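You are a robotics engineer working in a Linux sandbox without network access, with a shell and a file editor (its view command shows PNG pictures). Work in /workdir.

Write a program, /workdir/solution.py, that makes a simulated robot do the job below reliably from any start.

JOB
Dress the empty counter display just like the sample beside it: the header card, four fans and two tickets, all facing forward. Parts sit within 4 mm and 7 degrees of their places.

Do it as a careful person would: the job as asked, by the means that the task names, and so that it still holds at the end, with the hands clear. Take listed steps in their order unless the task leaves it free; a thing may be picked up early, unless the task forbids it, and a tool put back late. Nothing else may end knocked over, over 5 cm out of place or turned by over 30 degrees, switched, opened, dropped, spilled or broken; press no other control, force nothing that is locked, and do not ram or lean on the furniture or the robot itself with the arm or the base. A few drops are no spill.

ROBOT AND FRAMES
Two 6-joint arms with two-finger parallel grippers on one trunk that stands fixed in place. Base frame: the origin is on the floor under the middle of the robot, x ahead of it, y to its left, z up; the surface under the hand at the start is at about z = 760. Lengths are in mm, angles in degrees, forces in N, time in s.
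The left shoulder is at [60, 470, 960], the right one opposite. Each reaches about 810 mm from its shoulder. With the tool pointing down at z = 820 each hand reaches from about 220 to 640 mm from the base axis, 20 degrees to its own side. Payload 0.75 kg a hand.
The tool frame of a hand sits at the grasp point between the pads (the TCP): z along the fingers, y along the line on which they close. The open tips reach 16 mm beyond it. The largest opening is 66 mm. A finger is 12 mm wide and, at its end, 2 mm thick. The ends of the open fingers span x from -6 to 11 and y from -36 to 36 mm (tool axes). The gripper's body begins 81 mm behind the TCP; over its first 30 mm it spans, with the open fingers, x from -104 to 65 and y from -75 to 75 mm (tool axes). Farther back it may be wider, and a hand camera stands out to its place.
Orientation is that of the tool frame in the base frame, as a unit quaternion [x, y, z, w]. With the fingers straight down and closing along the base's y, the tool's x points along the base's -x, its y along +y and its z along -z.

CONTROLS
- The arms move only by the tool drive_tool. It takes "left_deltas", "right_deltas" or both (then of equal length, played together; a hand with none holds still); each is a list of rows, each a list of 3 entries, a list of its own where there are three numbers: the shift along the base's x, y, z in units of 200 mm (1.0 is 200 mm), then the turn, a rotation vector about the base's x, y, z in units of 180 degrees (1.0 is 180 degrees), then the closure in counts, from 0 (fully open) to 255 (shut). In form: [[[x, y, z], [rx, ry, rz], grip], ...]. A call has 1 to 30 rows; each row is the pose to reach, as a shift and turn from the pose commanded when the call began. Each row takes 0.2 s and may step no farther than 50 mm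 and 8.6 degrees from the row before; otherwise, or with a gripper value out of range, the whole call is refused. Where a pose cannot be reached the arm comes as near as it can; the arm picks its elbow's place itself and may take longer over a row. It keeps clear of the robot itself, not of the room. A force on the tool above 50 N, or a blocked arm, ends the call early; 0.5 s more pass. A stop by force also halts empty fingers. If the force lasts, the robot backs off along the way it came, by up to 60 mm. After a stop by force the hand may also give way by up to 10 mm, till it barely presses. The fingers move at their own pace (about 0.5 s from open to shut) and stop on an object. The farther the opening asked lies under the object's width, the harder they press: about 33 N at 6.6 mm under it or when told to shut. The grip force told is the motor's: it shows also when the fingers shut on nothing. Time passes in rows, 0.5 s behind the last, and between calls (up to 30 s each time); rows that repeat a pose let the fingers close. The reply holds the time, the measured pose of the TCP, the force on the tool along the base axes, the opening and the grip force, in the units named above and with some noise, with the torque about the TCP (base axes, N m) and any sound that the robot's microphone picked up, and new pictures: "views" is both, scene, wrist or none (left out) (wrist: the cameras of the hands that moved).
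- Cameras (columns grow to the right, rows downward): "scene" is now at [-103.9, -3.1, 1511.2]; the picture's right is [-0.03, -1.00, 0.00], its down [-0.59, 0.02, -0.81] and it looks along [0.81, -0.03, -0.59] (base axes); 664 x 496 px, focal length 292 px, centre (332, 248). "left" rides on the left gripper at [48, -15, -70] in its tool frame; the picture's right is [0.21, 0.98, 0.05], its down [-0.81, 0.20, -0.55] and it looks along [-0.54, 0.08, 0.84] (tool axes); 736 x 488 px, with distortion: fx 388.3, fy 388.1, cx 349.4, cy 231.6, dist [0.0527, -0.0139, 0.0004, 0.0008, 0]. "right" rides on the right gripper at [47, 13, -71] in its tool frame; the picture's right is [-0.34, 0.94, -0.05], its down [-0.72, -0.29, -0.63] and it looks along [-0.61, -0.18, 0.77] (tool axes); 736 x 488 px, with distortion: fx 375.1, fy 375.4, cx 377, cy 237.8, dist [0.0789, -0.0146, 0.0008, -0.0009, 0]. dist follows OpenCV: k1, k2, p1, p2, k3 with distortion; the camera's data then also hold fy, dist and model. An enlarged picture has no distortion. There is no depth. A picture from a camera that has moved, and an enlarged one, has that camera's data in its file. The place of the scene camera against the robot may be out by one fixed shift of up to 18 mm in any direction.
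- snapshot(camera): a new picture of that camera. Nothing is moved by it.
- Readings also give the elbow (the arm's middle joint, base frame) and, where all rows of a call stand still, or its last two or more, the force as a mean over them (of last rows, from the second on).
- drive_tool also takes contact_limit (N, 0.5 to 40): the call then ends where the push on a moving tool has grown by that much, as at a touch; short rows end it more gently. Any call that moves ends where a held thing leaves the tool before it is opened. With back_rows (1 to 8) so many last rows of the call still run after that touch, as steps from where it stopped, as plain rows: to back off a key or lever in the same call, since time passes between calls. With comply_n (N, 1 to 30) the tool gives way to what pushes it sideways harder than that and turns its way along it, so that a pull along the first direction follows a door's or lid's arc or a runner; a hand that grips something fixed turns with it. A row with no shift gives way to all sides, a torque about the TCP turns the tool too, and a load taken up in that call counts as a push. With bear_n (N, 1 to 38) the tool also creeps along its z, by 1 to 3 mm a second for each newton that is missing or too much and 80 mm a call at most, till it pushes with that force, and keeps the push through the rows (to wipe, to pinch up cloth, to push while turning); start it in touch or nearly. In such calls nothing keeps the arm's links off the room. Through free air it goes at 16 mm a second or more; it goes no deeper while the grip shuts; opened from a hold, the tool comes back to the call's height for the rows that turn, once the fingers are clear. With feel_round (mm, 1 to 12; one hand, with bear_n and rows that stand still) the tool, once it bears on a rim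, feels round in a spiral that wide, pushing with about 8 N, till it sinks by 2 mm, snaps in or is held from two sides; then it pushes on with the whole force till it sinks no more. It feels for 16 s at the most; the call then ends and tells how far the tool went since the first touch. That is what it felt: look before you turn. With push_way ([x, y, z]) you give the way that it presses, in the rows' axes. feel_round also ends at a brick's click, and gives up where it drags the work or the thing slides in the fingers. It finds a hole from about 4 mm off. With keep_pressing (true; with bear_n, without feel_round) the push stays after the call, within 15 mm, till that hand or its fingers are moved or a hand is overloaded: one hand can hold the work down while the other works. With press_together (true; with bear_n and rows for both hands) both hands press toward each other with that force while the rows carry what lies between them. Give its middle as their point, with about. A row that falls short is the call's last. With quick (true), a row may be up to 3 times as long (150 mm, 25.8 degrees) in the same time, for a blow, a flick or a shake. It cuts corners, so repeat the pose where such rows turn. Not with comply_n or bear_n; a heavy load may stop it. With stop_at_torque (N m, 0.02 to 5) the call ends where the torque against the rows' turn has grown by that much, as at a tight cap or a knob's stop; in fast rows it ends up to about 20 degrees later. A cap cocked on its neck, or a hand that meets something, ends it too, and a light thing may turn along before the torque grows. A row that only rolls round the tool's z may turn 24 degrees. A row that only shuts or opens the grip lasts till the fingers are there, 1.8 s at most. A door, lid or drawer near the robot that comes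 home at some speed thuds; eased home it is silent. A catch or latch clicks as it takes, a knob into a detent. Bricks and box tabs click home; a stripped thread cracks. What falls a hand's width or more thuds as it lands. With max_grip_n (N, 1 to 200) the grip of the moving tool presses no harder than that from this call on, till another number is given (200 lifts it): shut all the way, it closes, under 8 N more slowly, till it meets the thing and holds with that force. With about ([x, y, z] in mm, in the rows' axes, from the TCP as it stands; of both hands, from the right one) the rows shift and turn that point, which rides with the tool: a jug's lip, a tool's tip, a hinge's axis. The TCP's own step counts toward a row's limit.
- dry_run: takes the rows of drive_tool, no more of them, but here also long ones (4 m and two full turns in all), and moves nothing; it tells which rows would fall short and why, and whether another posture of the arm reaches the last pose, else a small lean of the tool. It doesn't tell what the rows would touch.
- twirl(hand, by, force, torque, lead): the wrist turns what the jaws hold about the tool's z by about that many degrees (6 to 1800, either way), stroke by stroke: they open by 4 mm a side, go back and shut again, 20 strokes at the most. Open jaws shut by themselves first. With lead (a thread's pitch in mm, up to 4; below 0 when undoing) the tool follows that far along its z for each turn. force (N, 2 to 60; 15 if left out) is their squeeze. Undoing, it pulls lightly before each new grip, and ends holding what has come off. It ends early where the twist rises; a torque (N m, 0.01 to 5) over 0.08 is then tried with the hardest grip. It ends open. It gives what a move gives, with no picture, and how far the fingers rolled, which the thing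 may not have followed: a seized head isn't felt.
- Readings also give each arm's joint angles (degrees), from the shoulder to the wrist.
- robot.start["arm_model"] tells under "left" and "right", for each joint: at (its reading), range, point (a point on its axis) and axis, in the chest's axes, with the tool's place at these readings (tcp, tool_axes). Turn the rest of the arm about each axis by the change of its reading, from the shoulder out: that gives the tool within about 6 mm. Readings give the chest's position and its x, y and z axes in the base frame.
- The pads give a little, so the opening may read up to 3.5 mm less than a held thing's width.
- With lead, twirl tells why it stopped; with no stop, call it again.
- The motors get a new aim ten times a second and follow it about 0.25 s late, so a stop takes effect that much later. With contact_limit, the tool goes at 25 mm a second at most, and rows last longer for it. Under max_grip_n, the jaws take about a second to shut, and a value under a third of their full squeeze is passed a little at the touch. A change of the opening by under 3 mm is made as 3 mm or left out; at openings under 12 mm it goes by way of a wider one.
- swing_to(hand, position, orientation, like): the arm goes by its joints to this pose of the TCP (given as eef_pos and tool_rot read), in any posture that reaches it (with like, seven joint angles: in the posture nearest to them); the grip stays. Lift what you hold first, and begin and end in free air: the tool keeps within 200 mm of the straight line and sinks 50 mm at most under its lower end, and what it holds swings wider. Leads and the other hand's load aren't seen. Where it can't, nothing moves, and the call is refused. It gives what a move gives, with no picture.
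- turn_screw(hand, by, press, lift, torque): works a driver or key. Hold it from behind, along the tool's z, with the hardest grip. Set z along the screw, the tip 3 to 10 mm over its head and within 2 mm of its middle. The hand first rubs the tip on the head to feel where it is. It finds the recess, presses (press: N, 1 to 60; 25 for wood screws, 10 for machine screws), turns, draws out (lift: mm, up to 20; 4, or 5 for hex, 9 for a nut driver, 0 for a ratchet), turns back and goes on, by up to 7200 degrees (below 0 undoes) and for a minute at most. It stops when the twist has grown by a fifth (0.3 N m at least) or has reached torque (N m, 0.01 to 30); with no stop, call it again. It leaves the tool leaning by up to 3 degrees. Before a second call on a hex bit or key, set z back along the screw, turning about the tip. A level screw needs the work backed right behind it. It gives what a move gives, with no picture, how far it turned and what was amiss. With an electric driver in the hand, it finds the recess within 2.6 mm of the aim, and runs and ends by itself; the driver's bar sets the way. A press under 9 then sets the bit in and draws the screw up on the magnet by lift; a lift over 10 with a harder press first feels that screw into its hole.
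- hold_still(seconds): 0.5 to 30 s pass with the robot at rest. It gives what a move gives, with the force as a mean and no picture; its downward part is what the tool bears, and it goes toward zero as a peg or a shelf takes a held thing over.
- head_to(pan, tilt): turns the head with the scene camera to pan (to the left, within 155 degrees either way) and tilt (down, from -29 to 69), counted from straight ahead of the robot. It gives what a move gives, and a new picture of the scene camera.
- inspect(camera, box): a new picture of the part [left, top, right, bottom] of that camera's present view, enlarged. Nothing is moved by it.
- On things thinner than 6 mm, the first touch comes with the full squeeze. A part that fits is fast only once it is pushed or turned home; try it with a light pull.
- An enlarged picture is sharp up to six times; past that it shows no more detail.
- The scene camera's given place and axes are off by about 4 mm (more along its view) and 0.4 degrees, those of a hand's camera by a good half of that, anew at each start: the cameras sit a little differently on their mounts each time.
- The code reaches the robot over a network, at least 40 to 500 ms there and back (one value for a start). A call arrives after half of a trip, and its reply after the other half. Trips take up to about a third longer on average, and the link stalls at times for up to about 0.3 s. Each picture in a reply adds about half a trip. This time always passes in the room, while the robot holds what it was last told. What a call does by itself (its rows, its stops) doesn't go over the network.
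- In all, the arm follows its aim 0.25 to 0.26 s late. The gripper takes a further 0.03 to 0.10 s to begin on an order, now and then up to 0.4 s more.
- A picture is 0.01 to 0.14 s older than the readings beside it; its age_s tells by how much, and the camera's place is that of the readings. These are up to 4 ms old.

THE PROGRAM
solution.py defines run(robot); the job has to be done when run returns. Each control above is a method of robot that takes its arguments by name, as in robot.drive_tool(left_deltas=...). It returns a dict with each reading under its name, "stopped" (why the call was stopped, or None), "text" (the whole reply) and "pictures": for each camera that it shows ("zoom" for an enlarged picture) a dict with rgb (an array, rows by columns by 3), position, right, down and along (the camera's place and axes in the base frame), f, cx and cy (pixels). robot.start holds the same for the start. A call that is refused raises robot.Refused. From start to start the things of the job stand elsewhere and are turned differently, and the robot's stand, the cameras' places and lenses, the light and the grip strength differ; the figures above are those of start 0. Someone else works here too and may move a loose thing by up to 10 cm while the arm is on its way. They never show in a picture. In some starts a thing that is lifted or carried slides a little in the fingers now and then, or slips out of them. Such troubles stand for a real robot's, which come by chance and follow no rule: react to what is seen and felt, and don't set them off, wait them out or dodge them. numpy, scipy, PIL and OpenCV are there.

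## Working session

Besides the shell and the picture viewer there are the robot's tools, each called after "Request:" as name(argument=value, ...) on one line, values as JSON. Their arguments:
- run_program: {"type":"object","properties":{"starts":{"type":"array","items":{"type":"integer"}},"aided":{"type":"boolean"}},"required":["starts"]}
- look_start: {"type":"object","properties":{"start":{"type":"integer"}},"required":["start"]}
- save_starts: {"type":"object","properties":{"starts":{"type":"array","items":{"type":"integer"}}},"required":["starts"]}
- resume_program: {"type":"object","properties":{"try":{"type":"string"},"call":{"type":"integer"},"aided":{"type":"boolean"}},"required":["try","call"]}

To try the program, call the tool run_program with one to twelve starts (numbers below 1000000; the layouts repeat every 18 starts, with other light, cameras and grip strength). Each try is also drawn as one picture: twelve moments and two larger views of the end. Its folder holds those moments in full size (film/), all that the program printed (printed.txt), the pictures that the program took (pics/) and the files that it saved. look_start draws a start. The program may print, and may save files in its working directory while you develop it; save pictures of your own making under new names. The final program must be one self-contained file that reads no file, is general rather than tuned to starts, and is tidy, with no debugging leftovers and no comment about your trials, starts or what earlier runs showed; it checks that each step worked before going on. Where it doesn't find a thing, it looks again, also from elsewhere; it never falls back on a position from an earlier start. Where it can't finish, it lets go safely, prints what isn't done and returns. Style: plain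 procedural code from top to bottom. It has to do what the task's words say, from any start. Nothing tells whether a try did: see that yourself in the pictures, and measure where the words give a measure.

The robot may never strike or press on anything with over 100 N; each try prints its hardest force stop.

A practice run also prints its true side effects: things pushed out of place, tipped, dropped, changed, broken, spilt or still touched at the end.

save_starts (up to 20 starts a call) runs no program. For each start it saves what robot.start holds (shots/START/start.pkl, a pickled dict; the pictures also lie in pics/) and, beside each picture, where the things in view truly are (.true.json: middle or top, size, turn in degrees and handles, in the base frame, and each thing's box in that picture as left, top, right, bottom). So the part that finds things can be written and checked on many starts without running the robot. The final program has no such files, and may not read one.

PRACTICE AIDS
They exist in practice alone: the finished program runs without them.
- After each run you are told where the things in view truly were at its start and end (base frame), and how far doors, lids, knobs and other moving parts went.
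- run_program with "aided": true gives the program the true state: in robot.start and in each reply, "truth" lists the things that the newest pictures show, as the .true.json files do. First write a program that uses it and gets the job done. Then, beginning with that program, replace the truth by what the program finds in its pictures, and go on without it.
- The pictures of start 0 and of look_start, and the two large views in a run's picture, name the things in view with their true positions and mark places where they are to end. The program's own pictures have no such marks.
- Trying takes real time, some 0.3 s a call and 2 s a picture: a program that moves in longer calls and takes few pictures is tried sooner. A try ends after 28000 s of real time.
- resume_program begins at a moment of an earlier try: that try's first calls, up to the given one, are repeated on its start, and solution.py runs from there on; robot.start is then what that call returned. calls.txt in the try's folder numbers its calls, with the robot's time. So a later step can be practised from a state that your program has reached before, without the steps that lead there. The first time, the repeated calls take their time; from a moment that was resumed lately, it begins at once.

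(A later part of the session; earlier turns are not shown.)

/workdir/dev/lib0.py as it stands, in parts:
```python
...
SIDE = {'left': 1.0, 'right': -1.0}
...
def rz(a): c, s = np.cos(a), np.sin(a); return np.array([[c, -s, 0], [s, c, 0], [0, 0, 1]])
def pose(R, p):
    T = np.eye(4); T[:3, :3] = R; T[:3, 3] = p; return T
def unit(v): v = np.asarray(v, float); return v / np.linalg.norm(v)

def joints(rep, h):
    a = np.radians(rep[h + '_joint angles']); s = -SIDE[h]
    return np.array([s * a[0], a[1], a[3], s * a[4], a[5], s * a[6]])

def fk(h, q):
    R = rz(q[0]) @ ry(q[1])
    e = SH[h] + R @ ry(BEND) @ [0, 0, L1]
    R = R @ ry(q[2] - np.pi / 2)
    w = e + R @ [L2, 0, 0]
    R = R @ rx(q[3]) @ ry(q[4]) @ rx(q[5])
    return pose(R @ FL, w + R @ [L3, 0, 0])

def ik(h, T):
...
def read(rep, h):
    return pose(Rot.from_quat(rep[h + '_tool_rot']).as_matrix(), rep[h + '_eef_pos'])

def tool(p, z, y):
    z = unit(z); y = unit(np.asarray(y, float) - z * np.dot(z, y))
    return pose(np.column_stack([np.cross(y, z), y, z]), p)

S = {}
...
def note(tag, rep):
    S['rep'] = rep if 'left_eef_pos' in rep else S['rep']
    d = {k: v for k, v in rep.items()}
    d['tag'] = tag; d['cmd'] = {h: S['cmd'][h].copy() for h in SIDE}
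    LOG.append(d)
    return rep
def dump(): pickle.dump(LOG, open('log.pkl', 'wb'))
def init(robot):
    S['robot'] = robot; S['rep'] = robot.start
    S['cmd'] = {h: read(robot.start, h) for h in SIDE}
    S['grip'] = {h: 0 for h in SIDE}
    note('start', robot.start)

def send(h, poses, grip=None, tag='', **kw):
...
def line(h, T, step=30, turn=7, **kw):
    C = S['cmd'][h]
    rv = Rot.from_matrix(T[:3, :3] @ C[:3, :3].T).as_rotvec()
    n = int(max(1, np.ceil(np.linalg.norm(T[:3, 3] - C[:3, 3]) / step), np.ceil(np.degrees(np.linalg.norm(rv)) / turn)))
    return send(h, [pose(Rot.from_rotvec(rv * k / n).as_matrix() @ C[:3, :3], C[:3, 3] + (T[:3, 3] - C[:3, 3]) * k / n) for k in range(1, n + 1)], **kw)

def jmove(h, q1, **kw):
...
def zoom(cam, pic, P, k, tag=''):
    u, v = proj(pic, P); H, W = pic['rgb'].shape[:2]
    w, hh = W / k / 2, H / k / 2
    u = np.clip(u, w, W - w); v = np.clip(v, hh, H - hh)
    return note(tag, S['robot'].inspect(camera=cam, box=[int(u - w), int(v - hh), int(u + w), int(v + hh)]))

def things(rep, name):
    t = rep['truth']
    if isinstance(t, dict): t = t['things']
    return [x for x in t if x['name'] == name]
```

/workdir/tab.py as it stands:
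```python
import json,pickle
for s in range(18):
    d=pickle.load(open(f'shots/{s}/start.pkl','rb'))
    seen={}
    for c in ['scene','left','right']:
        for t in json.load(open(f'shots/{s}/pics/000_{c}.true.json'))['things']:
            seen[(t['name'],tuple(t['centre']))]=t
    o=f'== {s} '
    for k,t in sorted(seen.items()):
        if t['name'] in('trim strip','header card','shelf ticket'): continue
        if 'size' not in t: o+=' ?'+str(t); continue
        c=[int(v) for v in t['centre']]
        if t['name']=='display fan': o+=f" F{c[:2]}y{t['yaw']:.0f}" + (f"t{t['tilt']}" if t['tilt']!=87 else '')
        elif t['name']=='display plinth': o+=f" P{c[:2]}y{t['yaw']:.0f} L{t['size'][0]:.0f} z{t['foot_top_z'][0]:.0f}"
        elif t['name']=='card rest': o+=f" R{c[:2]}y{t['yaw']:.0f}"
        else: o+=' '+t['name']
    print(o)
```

View /workdir/pics/m.png

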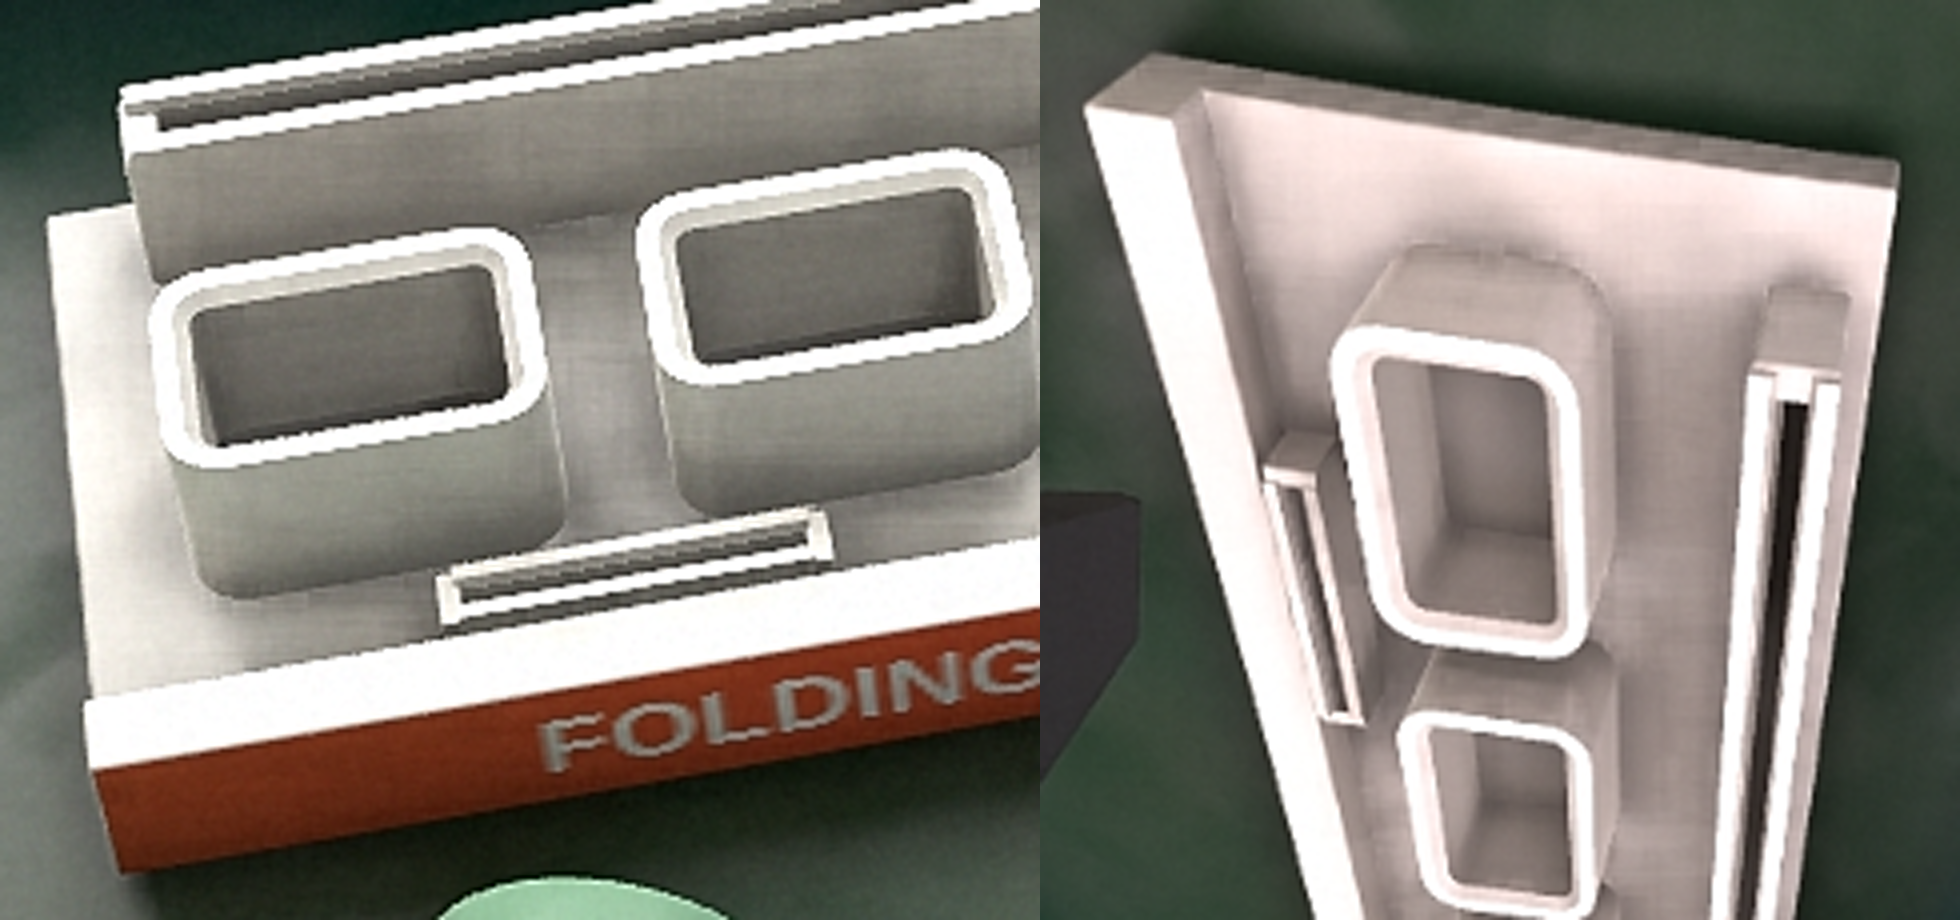

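Request:
save_starts(starts=[18,19,20,36,37,38])

```text
shots/18: start.pkl, pics/000_scene.true.json, pics/000_right.true.json, pics/000_left.true.json
shots/19: start.pkl, pics/000_scene.true.json, pics/000_right.true.json, pics/000_left.true.json
shots/20: start.pkl, pics/000_scene.true.json, pics/000_right.true.json, pics/000_left.true.json
shots/36: start.pkl, pics/000_scene.true.json, pics/000_right.true.json, pics/000_left.true.json
shots/37: start.pkl, pics/000_scene.true.json, pics/000_right.true.json, pics/000_left.true.json
shots/38: start.pkl, pics/000_scene.true.json, pics/000_right.true.json, pics/000_left.true.json
```

```bash
cd /workdir && sed -i 's/for s in range(18)/import sys\nfor s in map(int,sys.argv[1:])/' tab.py && python3 tab.py 0 18 36 1 19 37 2 20 38
cd dev; cat > e2.py <<'E'
def run(robot):
    init(robot)
    rng=np.random.default_rng(1)
    mount={}
    for h in SIDE:
        p=robot.start['pictures'][h]
        mount[h]=np.linalg.inv(read(robot.start,h))@pose(np.column_stack([p['right'],p['down'],p['along']]),p['position'])
        C=S['cmd'][h].copy(); C[2,3]=max(C[2,3],1080)
        line(h,C)
        r=jmove(h, np.radians([SIDE[h]*10,-45,110,0,100,0]))
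    r=note('head',robot.head_to(pan=5,tilt=48))
    pic=r['pictures']['scene']
    P=things(r,'display plinth')[0]
    zoom('scene',pic,P['centre'],5,'plinth')
    c=np.array(P['centre'])
    for h in SIDE:
        n=0
        for k in range(200000):
            q=np.radians([-SIDE[h]*rng.uniform(25,80),rng.uniform(-30,55),rng.uniform(25,125),rng.uniform(-90,90),rng.uniform(25,110),rng.uniform(-165,165)])
            T=fk(h,q); p=T[:3,3]; C=T@mount[h]
            if p[2]<1090 or p[2]>1180 or T[2,2]>-0.3 or p[0]>650: continue
            d=C[:3,:3].T@(c-C[:3,3])
            if d[2]<0 or abs(d[0]/d[2])>0.35 or not -0.45<d[1]/d[2]<-0.2 or d[2]>450: continue
            U=T.copy()
            q0=joints(S['rep'],h)
            if min(fk(h,q0+(q-q0)*t)[2,3] for t in np.linspace(0,1,20))<1085: continue
            jmove(h,q)
            send(h,[T]*3,tag='view'+h,views='wrist')
            n+=1
            if n==22: break
        C=S['cmd'][h].copy(); C[2,3]+=30
        if ik(h,C): line(h,C)
        jmove(h, np.radians([SIDE[h]*10,-45,110,0,100,0]))
    dump()
E
cat lib0.py e2.py > ../solution.py
```

```text
== 0  R[593, -177]y-91 F[412, -165]y-107 F[436, 25]y-98 F[530, 187]y-97 F[608, 431]y-73 P[644, 132]y-88 L259 z760
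== 18  F[412, -165]y-107 F[436, 25]y-98 F[530, 187]y-97 F[608, 431]y-73 P[644, 132]y-88 L259 z760
== 36  R[593, -177]y-91 F[413, -165]y-107 F[436, 25]y-98 F[530, 187]y-97 F[608, 431]y-73 P[644, 132]y-88 L259 z760
== 1  R[542, -84]y-86 F[279, 482]y-66 F[307, 268]y-87 F[331, 47]y-68 F[430, -140]y-85 P[469, 183]y-67 L278 z752
== 19  R[542, -84]y-86 F[279, 482]y-66 F[307, 268]y-87 F[331, 47]y-68 F[430, -140]y-85 P[469, 183]y-67 L278 z752
== 37  ?{'name': 'carton flap', 'centre': [319.0, 701.0, 971.0], 'moves': 'turns', 'axis': [0.84, -0.54, 0.0], 'pivot': [330.0, 718.0, 943.0], 'now': 125.0, 'shut_open': [0.0, 150.0]} F[279, 482]y-66 F[307, 269]y-87 F[331, 47]y-68 F[430, -140]y-85 P[469, 183]y-67 L278 z752
== 2  R[509, -373]y-99 F[314, -387]y-99 F[357, -175]y107 F[391, 45]y-100 F[413, 266]y73 P[494, -72]y-99 L272 z768
== 20  R[509, -373]y-99 F[314, -387]y-99 F[357, -175]y107 F[391, 45]y-100 F[413, 266]y73 P[494, -72]y-99 L272 z768
== 38  R[509, -373]y-99 F[314, -387]y-99 F[357, -175]y107 F[391, 45]y-100 F[413, 266]y73 P[494, -72]y-99 L272 z768
```

Request:
run_program(starts=[1,2,11], aided=true)

```text
start 1: the program ran to its end; ended at 160 s after 63 calls; force stops 0; side effects: none; picture: runs/006_start1/film.png
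truly, at the start (base frame, mm): display plinth middle [469.0, 183.0, 772.0], turned -67.0 degrees; header card middle [582.0, -82.0, 879.0], turned -86.0 degrees; display fan middle [430.0, -140.0, 777.0], turned -85.0 degrees; display fan middle [331.0, 47.0, 777.0], turned -68.0 degrees; display fan middle [279.0, 482.0, 777.0], turned -66.0 degrees; display fan middle [307.0, 268.0, 777.0], turned -87.0 degrees; shelf ticket middle [507.0, -136.0, 783.0], turned -86.0 degrees; shelf ticket middle [501.0, -37.0, 783.0], turned -86.0 degrees; card rest middle [542.0, -84.0, 769.0], turned -86.0 degrees; trim strip middle [658.0, 236.0, 767.0], turned 125.0 degrees; trim strip middle [662.0, 307.0, 766.0], turned 135.0 degrees; trim strip middle [653.0, 373.0, 767.0], turned 90.0 degrees; trim strip middle [626.0, 429.0, 770.0], turned 133.0 degrees; trim strip middle [682.0, 186.0, 769.0], turned 120.0 degrees; trim strip middle [687.0, 276.0, 763.0], turned 132.0 degrees; trim strip middle [682.0, 357.0, 770.0], turned 96.0 degrees
truly, at the end (base frame, mm): display plinth middle [469.0, 183.0, 772.0], turned -67.0 degrees; header card middle [582.0, -82.0, 879.0], turned -86.0 degrees; display fan middle [430.0, -140.0, 777.0], turned -85.0 degrees; display fan middle [331.0, 47.0, 777.0], turned -68.0 degrees; display fan middle [279.0, 482.0, 777.0], turned -66.0 degrees; display fan middle [307.0, 268.0, 777.0], turned -87.0 degrees; shelf ticket middle [507.0, -136.0, 783.0], turned -86.0 degrees; shelf ticket middle [501.0, -37.0, 783.0], turned -86.0 degrees; carton flap middle [320.0, 701.0, 971.0], turned to 125.0 degrees (shut 0.0, open 150.0); carton flap middle [314.0, 856.0, 971.0], turned to 125.0 degrees (shut 0.0, open 150.0); fan carton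 middle [347.0, 745.0, 847.0], turned 147.0 degrees
truly, parts that move: carton flap turns from 0 (shut) to 150 (open) degrees: 125 at the start, 125 to 125 on the way, 125 at the end; carton flap turns from 0 (shut) to 150 (open) degrees: 125 at the start, 125 to 125 on the way, 125 at the end; carton flap turns from 0 (shut) to 150 (open) degrees: 125 at the start, 125 to 125 on the way, 125 at the end

start 2: the program ran to its end; ended at 210 s after 90 calls; force stops 0; side effects: none; picture: runs/006_start2/film.png
truly, at the start (base frame, mm): display plinth middle [494.0, -72.0, 787.0], turned -99.0 degrees; header card middle [548.0, -379.0, 892.0], turned -99.0 degrees; display fan middle [314.0, -387.0, 792.0], turned -99.0 degrees; display fan middle [413.0, 266.0, 792.0], turned 73.0 degrees; display fan middle [391.0, 45.0, 792.0], turned -100.0 degrees; display fan middle [357.0, -175.0, 792.0], turned 107.0 degrees; shelf ticket middle [465.0, -415.0, 798.0], turned -99.0 degrees; shelf ticket middle [480.0, -319.0, 798.0], turned -99.0 degrees; card rest middle [509.0, -373.0, 784.0], turned -99.0 degrees
truly, at the end (base frame, mm): display plinth middle [494.0, -72.0, 787.0], turned -99.0 degrees; header card middle [548.0, -379.0, 892.0], turned -99.0 degrees; display fan middle [314.0, -387.0, 792.0], turned -99.0 degrees; display fan middle [413.0, 266.0, 792.0], turned 73.0 degrees; display fan middle [391.0, 45.0, 792.0], turned -100.0 degrees; display fan middle [357.0, -175.0, 792.0], turned 107.0 degrees; shelf ticket middle [465.0, -415.0, 798.0], turned -99.0 degrees; shelf ticket middle [480.0, -319.0, 798.0], turned -99.0 degrees; carton flap middle [552.0, 619.0, 987.0], turned to 125.0 degrees (shut 0.0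, open 150.0); carton flap middle [572.0, 455.0, 987.0], turned to 125.0 degrees (shut 0.0, open 150.0); carton flap middle [557.0, 719.0, 987.0], turned to 125.0 degrees (shut 0.0, open 150.0)
truly, parts that move: carton flap turns from 0 (shut) to 150 (open) degrees: 125 at the start, 125 to 125 on the way, 125 at the end; carton flap turns from 0 (shut) to 150 (open) degrees: 125 at the start, 125 to 125 on the way, 125 at the end; carton flap turns from 0 (shut) to 150 (open) degrees: 125 at the start, 125 to 125 on the way, 125 at the end; carton flap turns from 0 (shut) to 150 (open) degrees: 125 at the start, 125 to 125 on the way, 125 at the end

start 11: the program ran to its end; ended at 152 s after 55 calls; force stops 0; side effects: none; picture: runs/006_start11/film.png
truly, at the start (base frame, mm): display plinth middle [518.0, -5.0, 772.0], turned -92.0 degrees; header card middle [546.0, -289.0, 874.0], turned -100.0 degrees; display fan middle [381.0, -279.0, 777.0], turned -113.0 degrees; display fan middle [413.0, 137.0, 777.0], turned -113.0 degrees; display fan middle [399.0, 369.0, 777.0], turned -75.0 degrees; display fan middle [360.0, -55.0, 777.0], turned -96.0 degrees; shelf ticket middle [477.0, -322.0, 783.0], turned -102.0 degrees; shelf ticket middle [497.0, -230.0, 783.0], turned -102.0 degrees; card rest middle [522.0, -284.0, 769.0], turned -102.0 degrees
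truly, at the end (base frame, mm): display plinth middle [518.0, -5.0, 772.0], turned -92.0 degrees; header card middle [546.0, -289.0, 874.0], turned -100.0 degrees; display fan middle [381.0, -279.0, 777.0], turned -113.0 degrees; display fan middle [413.0, 137.0, 777.0], turned -113.0 degrees; display fan middle [399.0, 369.0, 777.0], turned -75.0 degrees; display fan middle [360.0, -55.0, 777.0], turned -96.0 degrees; shelf ticket middle [477.0, -322.0, 783.0], turned -102.0 degrees; shelf ticket middle [497.0, -230.0, 783.0], turned -102.0 degrees; carton flap middle [572.0, 567.0, 972.0], turned to 125.0 degrees (shut 0.0, open 150.0); carton flap middle [556.0, 693.0, 972.0], turned to 125.0 degrees (shut 0.0, open 150.0)
truly, parts that move: carton flap turns from 0 (shut) to 150 (open) degrees: 125 at the start, 125 to 125 on the way, 125 at the end; carton flap turns from 0 (shut) to 150 (open) degrees: 125 at the start, 125 to 125 on the way, 125 at the end; carton flap turns from 0 (shut) to 150 (open) degrees: 125 at the start, 125 to 125 on the way, 125 at the end
```

```bash
cd /workdir/dev && cat > t2.py <<'E'
exec(open('lib0.py').read())
from scipy.optimize import least_squares
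np.set_printoptions(precision=2,suppress=True,linewidth=160)
L=pickle.load(open('../runs/004_start1/log.pkl','rb'))
Z=[r['pictures']['zoom'] for r in L if r['tag']=='plinth'][0]
V=[r['pictures']['left'] for r in L if r['tag']=='view']
def cam(p): return pose(np.column_stack([p['right'],p['down'],p['along']]),p['position'])
W=pose(rz(np.radians(-67)),[469,183,752])
def prj(p,x,P):
    T=np.linalg.inv(cam(p)@pose(Rot.from_rotvec(x[:3]).as_matrix(),x[3:]))@W
    K=np.array([[p['f'],0,p['cx']],[0,p.get('fy',p['f']),p['cy']],[0,0,1]])
    return cv2.projectPoints(np.array(P,float)*.993@T[:3,:3].T+T[:3,3],np.zeros(3),np.zeros(3),K,p.get('dist',np.zeros(5)))[0][:,0]
z=lambda x,y:(70+x/4,150+y/4); h=lambda x,y:(200+x/4,10+y/4)
def pts(s):
    hb,hl,yl,xr,y0,y1,t0,t1,ty0,ty1,th=s
    return [([-140,55,hb],z(48,216),h(855,190),(198,1009-992)),([-140,-55,hl],z(92,768),h(45,106),None),([-140,yl,hl],z(84,703),h(130,120),None),([-140,-55,0],z(122,876),h(112,55),None),
    ([-140,55,0],None,h(858,162),None),
    ([-xr,y0,40],z(128,152),h(710,363),None),([-xr,y1,40],z(120,88),h(800,373),None),([-t0,ty0,th],z(441,624),h(222,462),(276,1141-992)),([-t0,ty1,th],z(436,578),h(277,470),(278,1131-992)),
    ([-t1,ty0,th],z(833,556),h(282,722),(358,1157-992)),([-t1,ty1,th],z(826,510),h(326,724),None),([140,55,hb],(556,128),(379,309),None),([140,-55,hl],(607,253),(288,306),(563,1197-992)),([140,yl,hl],(601,239),None,None),
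    ([140,-55,0],(606,279),None,(553,1212-992)),([xr,y1,40],(536,104),(372,323),None),([xr,y0,40],(541,118),(363,322),(545,1086-992)),([t0,ty0,th],(517,248),None,(516,1180-992)),([t1,ty0,th],(423,265),None,(462,1171-992))]
def res(x):
    o=[]
    for k,p in enumerate([Z,V[1],V[2]]):
        Q=[q for q in pts(x[18:]) if q[k+1]]
        o.append((prj(p,x[6*k:6*k+6],[q[0] for q in Q])-[q[k+1] for q in Q]).ravel())
    return np.concatenate(o)
r=least_squares(res,np.r_[np.zeros(18),10,22,-43,125,35,48,92,40,-36,-28,22],loss='soft_l1')
print(r.x[18:], np.abs(r.fun).mean())
for k in range(3): print(np.degrees(r.x[6*k:6*k+3]),r.x[6*k+3:6*k+6])
def ray(p,x,uv):
    K=np.array([[p['f'],0,p['cx']],[0,p.get('fy',p['f']),p['cy']],[0,0,1]])
    n=cv2.undistortPoints(np.array([[uv]],float),K,p.get('dist',np.zeros(5)))[0,0]
    T=np.linalg.inv(W)@cam(p)@pose(Rot.from_rotvec(x[:3]).as_matrix(),x[3:])
    return T[:3,3]/.993,T[:3,:3]@np.r_[n,1]
def onz(o,d,zz): return o+d*(zz-o[2])/d[2]
for zz in (34,36,38,40):
    print(zz)
    print(' z',[onz(*ray(Z,r.x[:6],z(*u)),zz)[k].round(1).item() for u,k in [((153,370),0),((175,365),0),((542,320),0),((370,445),1),((367,428),1),((330,250),1),((642,290),0),((1022,240),0)]])
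    print(' h',[onz(*ray(V[1],r.x[6:12],h(*u)),zz)[k].round(1).item() for u,k in [((415,331),0),((413,350),0),((450,652),0),((312,490),1),((328,488),1),((546,510),1),((455,712),0),((465,912),0)]])
E
python3 t2.py
```

```text
[ 12.64  22.3  -44.11 125.99  38.27  50.36  92.35  39.8  -42.45 -33.98  24.03] 0.6586258120482326
[ 0.99 -1.06 -0.2 ] [15.13 29.63 14.88]
[-4.6   4.07 -7.67] [-6.38 -5.22 -3.34]
[-0.    0.62 -9.69] [-21.75  -3.54   2.99]
34
 z [-125.8, -122.8, -73.1, -17.6, -14.5, 19.3, -59.0, -6.5]
 h [-122.8, -120.1, -68.3, -24.3, -21.7, 13.0, -55.0, -0.6]
36
 z [-125.7, -122.7, -73.0, -19.4, -16.3, 17.4, -59.0, -6.7]
 h [-123.7, -121.0, -69.8, -23.5, -20.9, 13.4, -56.7, -2.8]
38
 z [-125.5, -122.5, -73.0, -21.2, -18.1, 15.5, -59.0, -6.8]
 h [-124.6, -122.0, -71.3, -22.8, -20.2, 13.8, -58.3, -5.0]
40
 z [-125.3, -122.3, -73.0, -22.9, -19.9, 13.6, -59.0, -7.0]
 h [-125.5, -122.9, -72.8, -22.0, -19.4, 14.1, -60.0, -7.2]
```

```bash
cd /workdir/dev && cat > vis0.py <<'E'
from scipy.spatial import ConvexHull
from scipy.optimize import least_squares
inv = np.linalg.inv
def apply(T, P): return np.asarray(P, float) @ T[:3, :3].T + T[:3, 3]
def twist(x): return pose(Rot.from_rotvec(np.radians(x[3:6])).as_matrix(), x[:3])
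def untwist(T): return np.r_[T[:3, 3], np.degrees(Rot.from_matrix(T[:3, :3]).as_rotvec())]
def scaled(s): return np.diag([s, s, s, 1.0])
def to_lab(rgb):
    a = np.asarray(rgb, np.float32) / 255
    return cv2.cvtColor(a.reshape(-1, 1, 3), cv2.COLOR_RGB2Lab).reshape(a.shape)

def make_view(pic):
    rgb = np.ascontiguousarray(pic['rgb'], np.uint8)
    f, c = pic['f'], np.array([pic['cx'], pic['cy']]) - 0.5
    if 'dist' in pic:
        K = np.array([[f, 0, c[0]], [0, pic['fy'], c[1]], [0, 0, 1]]); K2 = K.copy(); K2[1, 1] = f
        mx, my = cv2.initUndistortRectifyMap(K, np.asarray(pic['dist'], float), None, K2, rgb.shape[1::-1], cv2.CV_32FC1)
        rgb = cv2.remap(rgb, mx, my, cv2.INTER_CUBIC, borderMode=cv2.BORDER_REPLICATE)
    return {'rgb': rgb, 'lab': cv2.GaussianBlur(to_lab(rgb), (0, 0), 0.7), 'f': f, 'c': c,
            'T': pose(Rot.from_matrix(np.column_stack([pic['right'], pic['down'], pic['along']])).as_matrix(), pic['position'])}

def pixels(view, Pc): return view['c'] + view['f'] * Pc[..., :2] / np.maximum(Pc[..., 2:], 1.0)

def box(x0, x1, y0, y1, z0, z1): return [[x, y, z] for x in (x0, x1) for y in (y0, y1) for z in (z0, z1)]
def rounded(w, d, r, z, n=4):
    return np.array([[sx * (w / 2 - r) + r * np.cos(a), sy * (d / 2 - r) + r * np.sin(a), z]
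                     for k, (sx, sy) in enumerate([(1, 1), (-1, 1), (-1, -1), (1, -1)]) for a in np.linspace(k, k + 1, n) * np.pi / 2])

def solid(points, colour, top=None):
    P = np.array(points, float); hull = ConvexHull(P); eq = hull.equations
    edges = [np.delete(hull.simplices[i], k) for i in range(len(eq)) for k, j in enumerate(hull.neighbors[i]) if j > i and eq[i, :3] @ eq[j, :3] < 0.999]
    planes = eq[np.unique(np.round(eq, 3) + 0.0, axis=0, return_index=True)[1]]
    return {'points': P, 'planes': planes, 'edges': np.array(edges), 'colour': colour, 'top': top}

TABLE = (50, 70, 55)
def cast(bodies, rays, up):
    """bodies: (solids, model-to-camera).  rays: x/z, y/z."""
    depth = np.full(len(rays), np.inf); rgb = np.tile(np.array(TABLE, float), (len(rays), 1))
    D = np.column_stack([rays, np.ones(len(rays))])
    for solids, T in bodies:
        Ti = inv(T); upm = unit(Ti[:3, :3] @ up)
        for s in solids:
            Q = apply(T, s['points'])
            if Q[:, 2].max() < 1: continue
            if Q[:, 2].min() > 1:
                q = Q[:, :2] / Q[:, 2:]; lo, hi = q.min(0), q.max(0)
                idx = np.flatnonzero((rays[:, 0] >= lo[0]) & (rays[:, 0] <= hi[0]) & (rays[:, 1] >= lo[1]) & (rays[:, 1] <= hi[1]))
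            else: idx = np.arange(len(rays))
            if not len(idx): continue
            N = s['planes'][:, :3]
            den = D[idx] @ (N @ Ti[:3, :3]).T + 1e-12
            t = -(N @ Ti[:3, 3] + s['planes'][:, 3]) / den
            enter = np.where(den < 0, t, -np.inf); face = enter.argmax(1); enter = enter.max(1)
            hit = (enter < np.where(den > 0, t, np.inf).min(1)) & (enter > 0) & (enter < depth[idx])
            depth[idx[hit]] = enter[hit]
            if s['colour'] is None: rgb[idx[hit]] = np.nan; continue
            k = np.clip(N[face[hit]] @ upm, -0.3, 1)[:, None]
            side = np.array(s['colour'], float); top = np.minimum(side * 1.45, 255) if s['top'] is None else np.array(s['top'], float)
            rgb[idx[hit]] = side + k * (top - side)
    return depth, rgb

def outline(view, solids, T, others=(), gap=5.0, margin=0):
    """Points on the edges of a model that should show in the view, with the change of colour across each."""
    A = np.concatenate([s['points'][s['edges'][:, 0]] for s in solids]); B = np.concatenate([s['points'][s['edges'][:, 1]] for s in solids])
    n = np.minimum(np.linalg.norm(pixels(view, apply(T, A)) - pixels(view, apply(T, B)), axis=1) / gap + 0.6, 150).astype(int)
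    e = np.repeat(np.arange(len(A)), n)
    t = (np.arange(len(e)) - np.repeat(np.cumsum(n) - n, n) + 0.5) / n[e]
    P = A[e] + (B - A)[e] * t[:, None]; D = (B - A)[e] / np.linalg.norm((B - A)[e], axis=1)[:, None]
    Pc = apply(T, P); uv = pixels(view, Pc); H, W = view['lab'].shape[:2]
    ok = (Pc[:, 2] > 15) & (uv > 2 - margin).all(1) & (uv < [W - 3 + margin, H - 3 + margin]).all(1)
    P, D, Pc, uv, e, t = P[ok], D[ok], Pc[ok], uv[ok], e[ok], t[ok]
    if not len(P): return {'P': P, 'D': D, 'step': P}
    nrm = normals(view, T, P, D)
    depth, rgb = cast([(solids, T), *others], (np.concatenate([uv + 0.4 * nrm, uv - 0.4 * nrm]) - view['c']) / view['f'], view['T'][2, :3])
    depth = depth.reshape(2, -1); known = ~np.isnan(rgb[:, 0]).reshape(2, -1).any(0)
    lab = to_lab(np.nan_to_num(rgb)).reshape(2, -1, 3); step = lab[0] - lab[1]
    ok = known & (np.abs(depth.min(0) - Pc[:, 2]) < 4 * Pc[:, 2] / view['f'] + 0.5) & (np.linalg.norm(step, axis=1) > 11)
    return {'P': P[ok], 'D': D[ok], 'step': step[ok] / np.linalg.norm(step[ok], axis=1)[:, None], 'e': e[ok], 't': t[ok]}

def normals(view, T, P, D):
    d = pixels(view, apply(T, P + 0.1 * D)) - pixels(view, apply(T, P))
    return d[:, ::-1] * [1, -1] / (np.linalg.norm(d, axis=1)[:, None] + 1e-12)

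def search(view, T, pts, reach):
    """For each outline point the nearest fitting edge of the picture along its normal."""
    uv = pixels(view, apply(T, pts['P'])); n = normals(view, T, pts['P'], pts['D'])
    offs = np.arange(-np.ceil(2 * reach) - 2, np.ceil(2 * reach) + 3) / 2
    prof = 0
    for a in (-1.5, 0, 1.5):
        g = (uv[:, None] + offs[None, :, None] * n[:, None] + a * (n[:, ::-1] * [1, -1])[:, None]).astype(np.float32)
        prof = prof + cv2.remap(view['lab'], g[..., 0], g[..., 1], cv2.INTER_LINEAR, borderMode=cv2.BORDER_REPLICATE) / 3
    g = np.einsum('nkc,nc->nk', prof[:, 2:] - prof[:, :-2], pts['step'])
    a, b, c = g[:, :-2], g[:, 1:-1], g[:, 2:]; offs = offs[2:-2]
    merit = np.where((b >= a) & (b > c) & (b > 1.5), b / (np.abs(b) + 5), 0)
    k = (merit * np.exp(-0.7 * (offs / reach) ** 2)).argmax(1); i = np.arange(len(k))
    a, b, c = a[i, k], b[i, k], c[i, k]
    off = offs[k] + np.clip(0.25 * (a - c) / np.minimum(a - 2 * b + c, -1e-6), -0.25, 0.25)
    return uv + off[:, None] * n, n, merit[i, k], off

def support(view, T, pts, tol=1.2):
    if not len(pts['P']): return 0.0
    _, _, w, off = search(view, T, pts, 2)
    return float(np.mean((w > 0) & (np.abs(off) < tol)))

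def edge_field(view, k):
    if ('field', k) not in view:
        im = cv2.GaussianBlur(view['lab'], (0, 0), 0.35 * k)
        g = np.concatenate([cv2.Sobel(im, cv2.CV_32F, 1, 0), cv2.Sobel(im, cv2.CV_32F, 0, 1)], 2) / 8
        g /= np.linalg.norm(g, axis=2, keepdims=True) + 6.0 / k ** 0.5
        view['field', k] = g
    return view['field', k]

def slide(view, T, pts, reach, k=2):
    """Best shift of the outline in the picture, and how well it fits there."""
    every = max(1, len(pts['P']) // 400); P, D, step = pts['P'][::every], pts['D'][::every], pts['step'][::every]
    g = edge_field(view, k); r = int(reach // k) * k
    g = np.pad(g, ((2 * r + 1, 2 * r + 1), (2 * r + 1, 2 * r + 1), (0, 0)))
    uv = np.round(pixels(view, apply(T, P))).astype(int) + 2 * r + 1
    w = (normals(view, T, P, D)[:, :, None] * step[:, None, :]).reshape(-1, 6).astype(np.float32)
    total = np.zeros((2 * r // k + 1,) * 2, np.float32)
    for (u, v), wi in zip(uv, w):
        if r <= u < g.shape[1] - r and r <= v < g.shape[0] - r:
            total += g[v - r:v + r + 1:k, u - r:u + r + 1:k] @ wi
    v, u = np.unravel_index(total.argmax(), total.shape)
    return np.array([u * k - r, v * k - r]), total.max() / max(len(P), 1)

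def refine(items, place, x, sigma, reaches=(8, 5, 3, 2, 2), x0=None):
    """items: (view, outline); place(x): a model-to-camera transform for each item."""
    x = np.array(x, float); x0 = np.zeros(len(x)) if x0 is None else x0
    for reach in reaches:
        Ts = place(x); moved = [place(x + 1e-3 * d) for d in np.eye(len(x))]
        J, r, w = [], [], []
        for i, (view, pts) in enumerate(items):
            if not len(pts['P']): continue
            _, n, merit, off = search(view, Ts[i], pts, reach)
            uv = pixels(view, apply(Ts[i], pts['P']))
            J.append(np.column_stack([((pixels(view, apply(M[i], pts['P'])) - uv) * n).sum(1) * 1e3 for M in moved])); r.append(off); w.append(merit)
        J, r, w = np.concatenate(J), np.concatenate(r), np.concatenate(w)
        dx = np.zeros(len(x))
        for scale in (reach, reach / 2, reach / 3, reach / 4):
            wt = 0.3 * w / (1 + ((r - J @ dx) / scale) ** 2) ** 1.5
            A = J.T @ (J * wt[:, None]) + np.diag(1 / np.square(sigma))
            dx = np.linalg.solve(A, J.T @ (wt * r) + (x0 - x) / np.square(sigma))
        x += dx
    return x, inv(A)

def draw(view, items, k=1):
    im = cv2.resize(view['rgb'], None, fx=k, fy=k, interpolation=cv2.INTER_CUBIC)
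    for T, pts in items:
        if not len(pts['P']): continue
        _, _, w, off = search(view, T, pts, 2)
        for p, good in zip(pixels(view, apply(T, pts['P'])), (w > 0) & (np.abs(off) < 1.2)):
            cv2.circle(im, tuple(int(v) for v in np.clip(np.round(((p + 0.5) * k - 0.5) * 16), -1e6, 1e6)), 12, (0, 90, 255) if good else (255, 0, 255), -1, cv2.LINE_AA, 4)
    return im
def show(ims, cols=2, name='/workdir/pics/m.png', sc=1):
    h = max(i.shape[0] for i in ims); w = max(i.shape[1] for i in ims)
    M = np.zeros((h * ((len(ims) + cols - 1) // cols), w * cols, 3), np.uint8)
    for k, i in enumerate(ims): M[k // cols * h:k // cols * h + i.shape[0], k % cols * w:k % cols * w + i.shape[1]] = i
    if sc != 1: M = cv2.resize(M, None, fx=sc, fy=sc, interpolation=cv2.INTER_AREA)
    cv2.imwrite(name, M[:, :, ::-1])

PL = dict(hb=12, hl=22, yl=-44, xr=126, yc=44.3, rw=6, rt=3.7, rs=2.3, rc=3, xs=121.5, sy=-4.2, sw=52.4, sd=36.4, sr=9, rim=2.8, ch=2.2, cd=3, ty=-38.2, tw=4.2, tt=2.8, ts=1.7, tc=2, th=24, tl=26.2, te=23.5, sh=40, yb=55)
def plinth_model(p=PL):
    g = type('o', (), p); W = (165, 163, 155); TOP = (250, 250, 250); IN = (115, 113, 108)
    m = [solid(box(-140, 140, g.yl, g.yb, 0, g.hb), W, (190, 188, 182)), solid(box(-140, 140, -55, g.yl, 0, g.hl), W, TOP), solid(box(-139.5, 139.5, -55.3, -55, 0.3, g.hl - 0.3), (140, 50, 30))]
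    def slot(x, y, half, end, w, t, s, c, h):
        for k in (1, -1):
            m.append(solid([[x + a, y + k * b, z] for a in (-end, end) for b, z in [(w, g.hb), (w, h), (t, h), (t, g.hb)]], W, TOP))
            m.append(solid([[x + a, y + k * b, z] for a in (-end, end) for b, z in [(t, g.hb), (t, h), (s, h - c), (s, g.hb)]], (90, 88, 85), TOP))
            m.append(solid(box(x + k * end, x + k * half, y - w, y + w, g.hb, h), W, TOP))
    slot(0, g.yc, g.xr, g.xs, g.rw, g.rt, g.rs, g.rc, 40)
    for x in (-66, 66): slot(x, g.ty, g.tl, g.te, g.tw, g.tt, g.ts, g.tc, g.th)
    ring = lambda d, z: rounded(g.sw - 2 * d, g.sd - 2 * d, g.sr - d, z, 3)
    for x in (-99, -33, 33, 99):
        for prof, col in (([(0, g.hb), (0, g.sh), (g.rim, g.sh), (g.rim, g.hb)], W), ([(g.rim, g.hb), (g.rim, g.sh), (g.rim + g.ch, g.sh - g.cd), (g.rim + g.ch, g.hb)], IN)):
            R = np.array([ring(d, z) for d, z in prof]) + [x, g.sy, 0]
            m += [solid(np.concatenate([R[:, i], R[:, i - 1]]), col, TOP) for i in range(R.shape[1])]
    return m
E
cat > t3.py <<'E'
exec(open('lib0.py').read()); exec(open('vis0.py').read())
np.set_printoptions(precision=2,suppress=True,linewidth=160)
M=plinth_model()
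out={}; ims=[]
for st in (1,2,11):
    L=pickle.load(open(f'../runs/006_start{st}/log.pkl','rb'))
    P=[things(r,'display plinth')[0] for r in L if r['tag']=='head'][0]
    W=pose(rz(np.radians(P['yaw'])),[*P['centre'][:2],P['foot_top_z'][0]])@scaled(P['size'][0]/280)
    for r in L:
        if r['tag'] not in('plinth','viewleft','viewright'): continue
        h=r['tag'][4:] if r['tag']!='plinth' else 'zoom'
        v=make_view(r['pictures'][h]); t0=time.time()
        T0=inv(v['T'])@W; c=T0[:3,3]; best=None
        pts=outline(v,M,T0,margin=60)
        for roll in range(-12,13,3):
          for k in (0.95,1,1.05):
            R=Rot.from_rotvec(unit(c)*np.radians(roll)).as_matrix()
            T=pose(R,c*(k-1))@T0
            d,sc=slide(v,T,pts,70)
            if best is None or sc>best[0]:
                u=unit(np.r_[(pixels(v,c)+d-v['c'])/v['f'],1])
                best=(sc,pose(Rot.from_rotvec(np.cross(unit(c),u)).as_matrix(),[0,0,0])@T)
        T=best[1]
        for rr in ((5,4,3,3),(3,2,2,1.5)):
            pts=outline(v,M,T)
            x,C=refine([(v,pts)],lambda x:[T@twist(x)],np.zeros(6),[20,20,20,5,5,5],rr); T=T@twist(x)
        E=inv(v['T'])@W@inv(T); s=support(v,T,pts)
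        out.setdefault(st,[]).append(dict(h=h,T=T,W=W,sup=s,C=C,rep={k:a for k,a in r.items() if k!='pictures'},pic=r['pictures'][h],Tc=v['T']))
        if len(out[st])%12==1 and st<3: ims.append(draw(v,[(T,pts)]))
        if len(out[st])%4==1: print(st,h,'%.2f %.2f'%(best[0],s),len(pts['P']),untwist(E),'%.1fs'%(time.time()-t0))
pickle.dump(out,open('cal.pkl','wb')); show(ims[:4])
E
python3 t3.py
```

```text
1 zoom 0.41 0.83 2130 [13.35 39.24 19.36  1.6  -0.97 -0.03] 0.3s
1 left 0.36 0.65 1234 [-19.54  -5.9    6.11  -3.34   2.8   -6.72] 0.3s
1 left 0.25 0.43 1118 [-78.5  -44.25  25.79   0.58  11.64   2.36] 0.3s
1 left 0.32 0.55 1268 [-18.52   7.47   5.58  -3.03   5.26  -3.73] 0.3s
1 left 0.28 0.76 1280 [10.37 -1.54 -5.15  3.71  4.23 -4.32] 0.2s
1 left 0.40 0.69 1315 [-18.3  -11.24   2.13  -3.01   1.42  -6.32] 0.2s
1 right 0.31 0.66 1273 [-24.21   2.84  10.68   2.17   1.81  -1.49] 0.3s
2 zoom 0.43 0.75 2395 [-6.12 32.43  8.35  1.75  0.26  0.  ] 0.3s
2 left 0.27 0.73 1244 [10.57 -3.22  1.12 -0.53 -0.39 -1.81] 0.3s
2 left 0.26 0.68 1086 [ 6.1   7.11  4.27  0.86 -0.08 -1.34] 0.3s
2 left 0.34 0.77 1340 [-3.16 -7.84  1.46 -1.04  0.72 -1.12] 0.3s
2 left 0.28 0.80 1266 [15.74 -1.26 -0.05 -0.75 -0.96 -2.52] 0.3s
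2 left 0.27 0.81 1236 [-11.43 -17.32  -4.85  -2.06   1.76  -1.64] 0.3s
2 right 0.32 0.74 1155 [ -9.48 -10.1    6.82  -1.25   1.89  -0.3 ] 0.3s
2 right 0.27 0.73 1282 [-2.17 -5.36  0.19 -1.    0.79 -1.01] 0.3s
2 right 0.32 0.74 1139 [-8.19 -0.77  2.69 -0.53  1.53 -0.04] 0.3s
2 right 0.31 0.64 1174 [ 5.72 15.04  8.9   2.44  0.23 -1.46] 0.3s
11 zoom 0.48 0.86 2020 [ 1.02 44.07  8.28  1.63 -0.01  0.03] 0.3s
11 left 0.32 0.79 1194 [-0.87  2.34  4.78 -0.14 -0.31  1.2 ] 0.3s
11 left 0.24 0.75 1157 [ 3.47  9.53  8.03  1.02 -0.92  1.41] 0.3s
11 right 0.32 0.74 1026 [-13.58  -9.31   8.76  -1.42   1.39   2.47] 0.3s
11 right 0.39 0.72 1363 [ 5.53  8.    6.68  1.91 -0.98  2.52] 0.3s
11 right 0.47 0.68 1228 [-1.61  4.76  3.8   0.26 -0.38  2.62] 0.3s
```

View /workdir/pics/m.png

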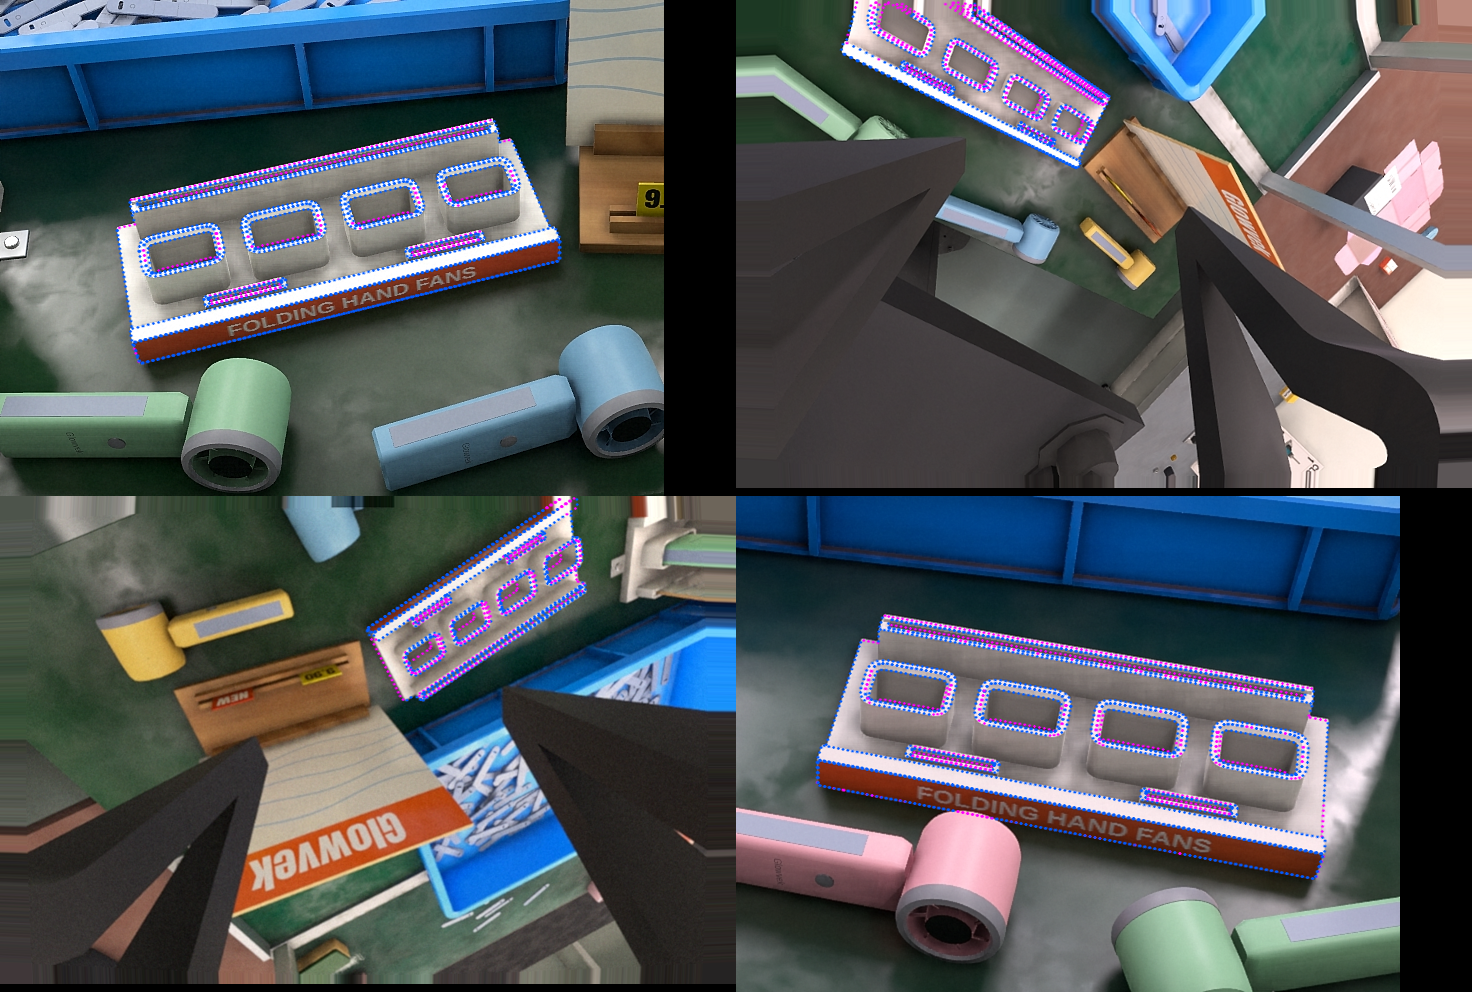

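```bash
cd /workdir/dev && cat > e3.py <<'E'
def run(robot):
    init(robot)
    rng=np.random.default_rng(2)
    mount={}
    for h in SIDE:
        p=robot.start['pictures'][h]
        mount[h]=np.linalg.inv(read(robot.start,h))@pose(np.column_stack([p['right'],p['down'],p['along']]),p['position'])
        C=S['cmd'][h].copy(); C[2,3]=max(C[2,3],1080)
        line(h,C)
        r=jmove(h, np.radians([SIDE[h]*10,-45,110,0,100,0]))
    r=note('head',robot.head_to(pan=-8,tilt=48))
    pic=r['pictures']['scene']
    P=things(r,'display plinth')[0]; R=things(robot.start,'card rest')[0]; F=things(r,'display fan')
    zoom('scene',pic,P['centre'],6,'plinth')
    zoom('scene',pic,R['centre'],6,'rest')
    zoom('scene',pic,np.array(R['centre'])+[20,0,80],3.3,'card')
    zoom('scene',pic,np.array(P['centre'])+[60,370,90],3.5,'sample')
    for f in F: zoom('scene',pic,f['centre'],6,'fan')
    for h,tag,c,zmin,cnt,zm in [('left','plinth',P['centre'],900,5,1.6),('left','fan',F[2]['centre'],900,4,2),('right','plinth',P['centre'],900,3,1.6),('right','rest',R['centre'],900,4,1.8)]:
        n=0; c=np.array(c)
        for k in range(400000):
            q=np.radians([-SIDE[h]*rng.uniform(-10,80),rng.uniform(-30,55),rng.uniform(25,125),rng.uniform(-90,90),rng.uniform(25,110),rng.uniform(-165,165)])
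            T=fk(h,q); p=T[:3,3]; C=T@mount[h]
            if p[2]<zmin or p[2]>1000 or T[2,2]>-0.5 or p[0]>520: continue
            if p[0]>380 and not -170<p[1]<60: continue
            d=C[:3,:3].T@(c-C[:3,3])
            if d[2]<0 or abs(d[0]/d[2])>0.35 or not -0.4<d[1]/d[2]<-0.25 or d[2]>300: continue
            U=T.copy(); U[2,3]=1090
            if not ik(h,U): continue
            qu=min(ik(h,U),key=lambda a:np.abs(a-q).sum()); q0=joints(S['rep'],h)
            if min(fk(h,q0+(qu-q0)*t)[2,3] for t in np.linspace(0,1,20))<1070: continue
            jmove(h,qu); line(h,T)
            r=send(h,[T]*3,tag='view'+h+tag,views='wrist')
            zoom(h,r['pictures'][h],c,zm,'z'+h+tag)
            line(h,U)
            n+=1
            if n==cnt: break
        jmove(h, np.radians([SIDE[h]*10,-45,110,0,100,0]))
    # the hand seen by the scene camera
    h='left'; p=np.array([330,-20,1100.]); d=unit(p-pic['position'])
    z=unit(np.cross(d,[0,0,1])); w=np.cross(d,z)
    for y in (w,d,-w):
        T=tool(p,z,y)
        if not ik(h,T): print('noik'); continue
        jmove(h,T)
        for g in (0,128,255):
            send(h,[T]*4,grip=g,tag='finger',views='wrist')
            zoom('scene',pic,p-70*z,3,'hand')
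    dump()
E
cat lib0.py e3.py > ../solution.py
```

```text
(no output)
```

Request:
run_program(starts=[2], aided=true)

```text
start 2: the program ran to its end; ended at 206 s after 119 calls; force stops 0; side effects: none; picture: runs/007_start2/film.png
truly, at the start (base frame, mm): display plinth middle [494.0, -72.0, 787.0], turned -99.0 degrees; header card middle [548.0, -379.0, 892.0], turned -99.0 degrees; display fan middle [314.0, -387.0, 792.0], turned -99.0 degrees; display fan middle [413.0, 266.0, 792.0], turned 73.0 degrees; display fan middle [391.0, 45.0, 792.0], turned -100.0 degrees; display fan middle [357.0, -175.0, 792.0], turned 107.0 degrees; shelf ticket middle [465.0, -415.0, 798.0], turned -99.0 degrees; shelf ticket middle [480.0, -319.0, 798.0], turned -99.0 degrees; card rest middle [509.0, -373.0, 784.0], turned -99.0 degrees
truly, at the end (base frame, mm): display plinth middle [494.0, -72.0, 787.0], turned -99.0 degrees; header card middle [548.0, -379.0, 892.0], turned -99.0 degrees; display fan middle [314.0, -387.0, 792.0], turned -99.0 degrees; display fan middle [413.0, 266.0, 792.0], turned 73.0 degrees; display fan middle [391.0, 45.0, 792.0], turned -100.0 degrees; display fan middle [357.0, -175.0, 792.0], turned 107.0 degrees; shelf ticket middle [465.0, -415.0, 798.0], turned -99.0 degrees; shelf ticket middle [480.0, -319.0, 798.0], turned -99.0 degrees
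truly, parts that move: carton flap turns from 0 (shut) to 150 (open) degrees: 125 at the start, 125 to 125 on the way, 125 at the end; carton flap turns from 0 (shut) to 150 (open) degrees: 125 at the start, 125 to 125 on the way, 125 at the end; carton flap turns from 0 (shut) to 150 (open) degrees: 125 at the start, 125 to 125 on the way, 125 at the end
```

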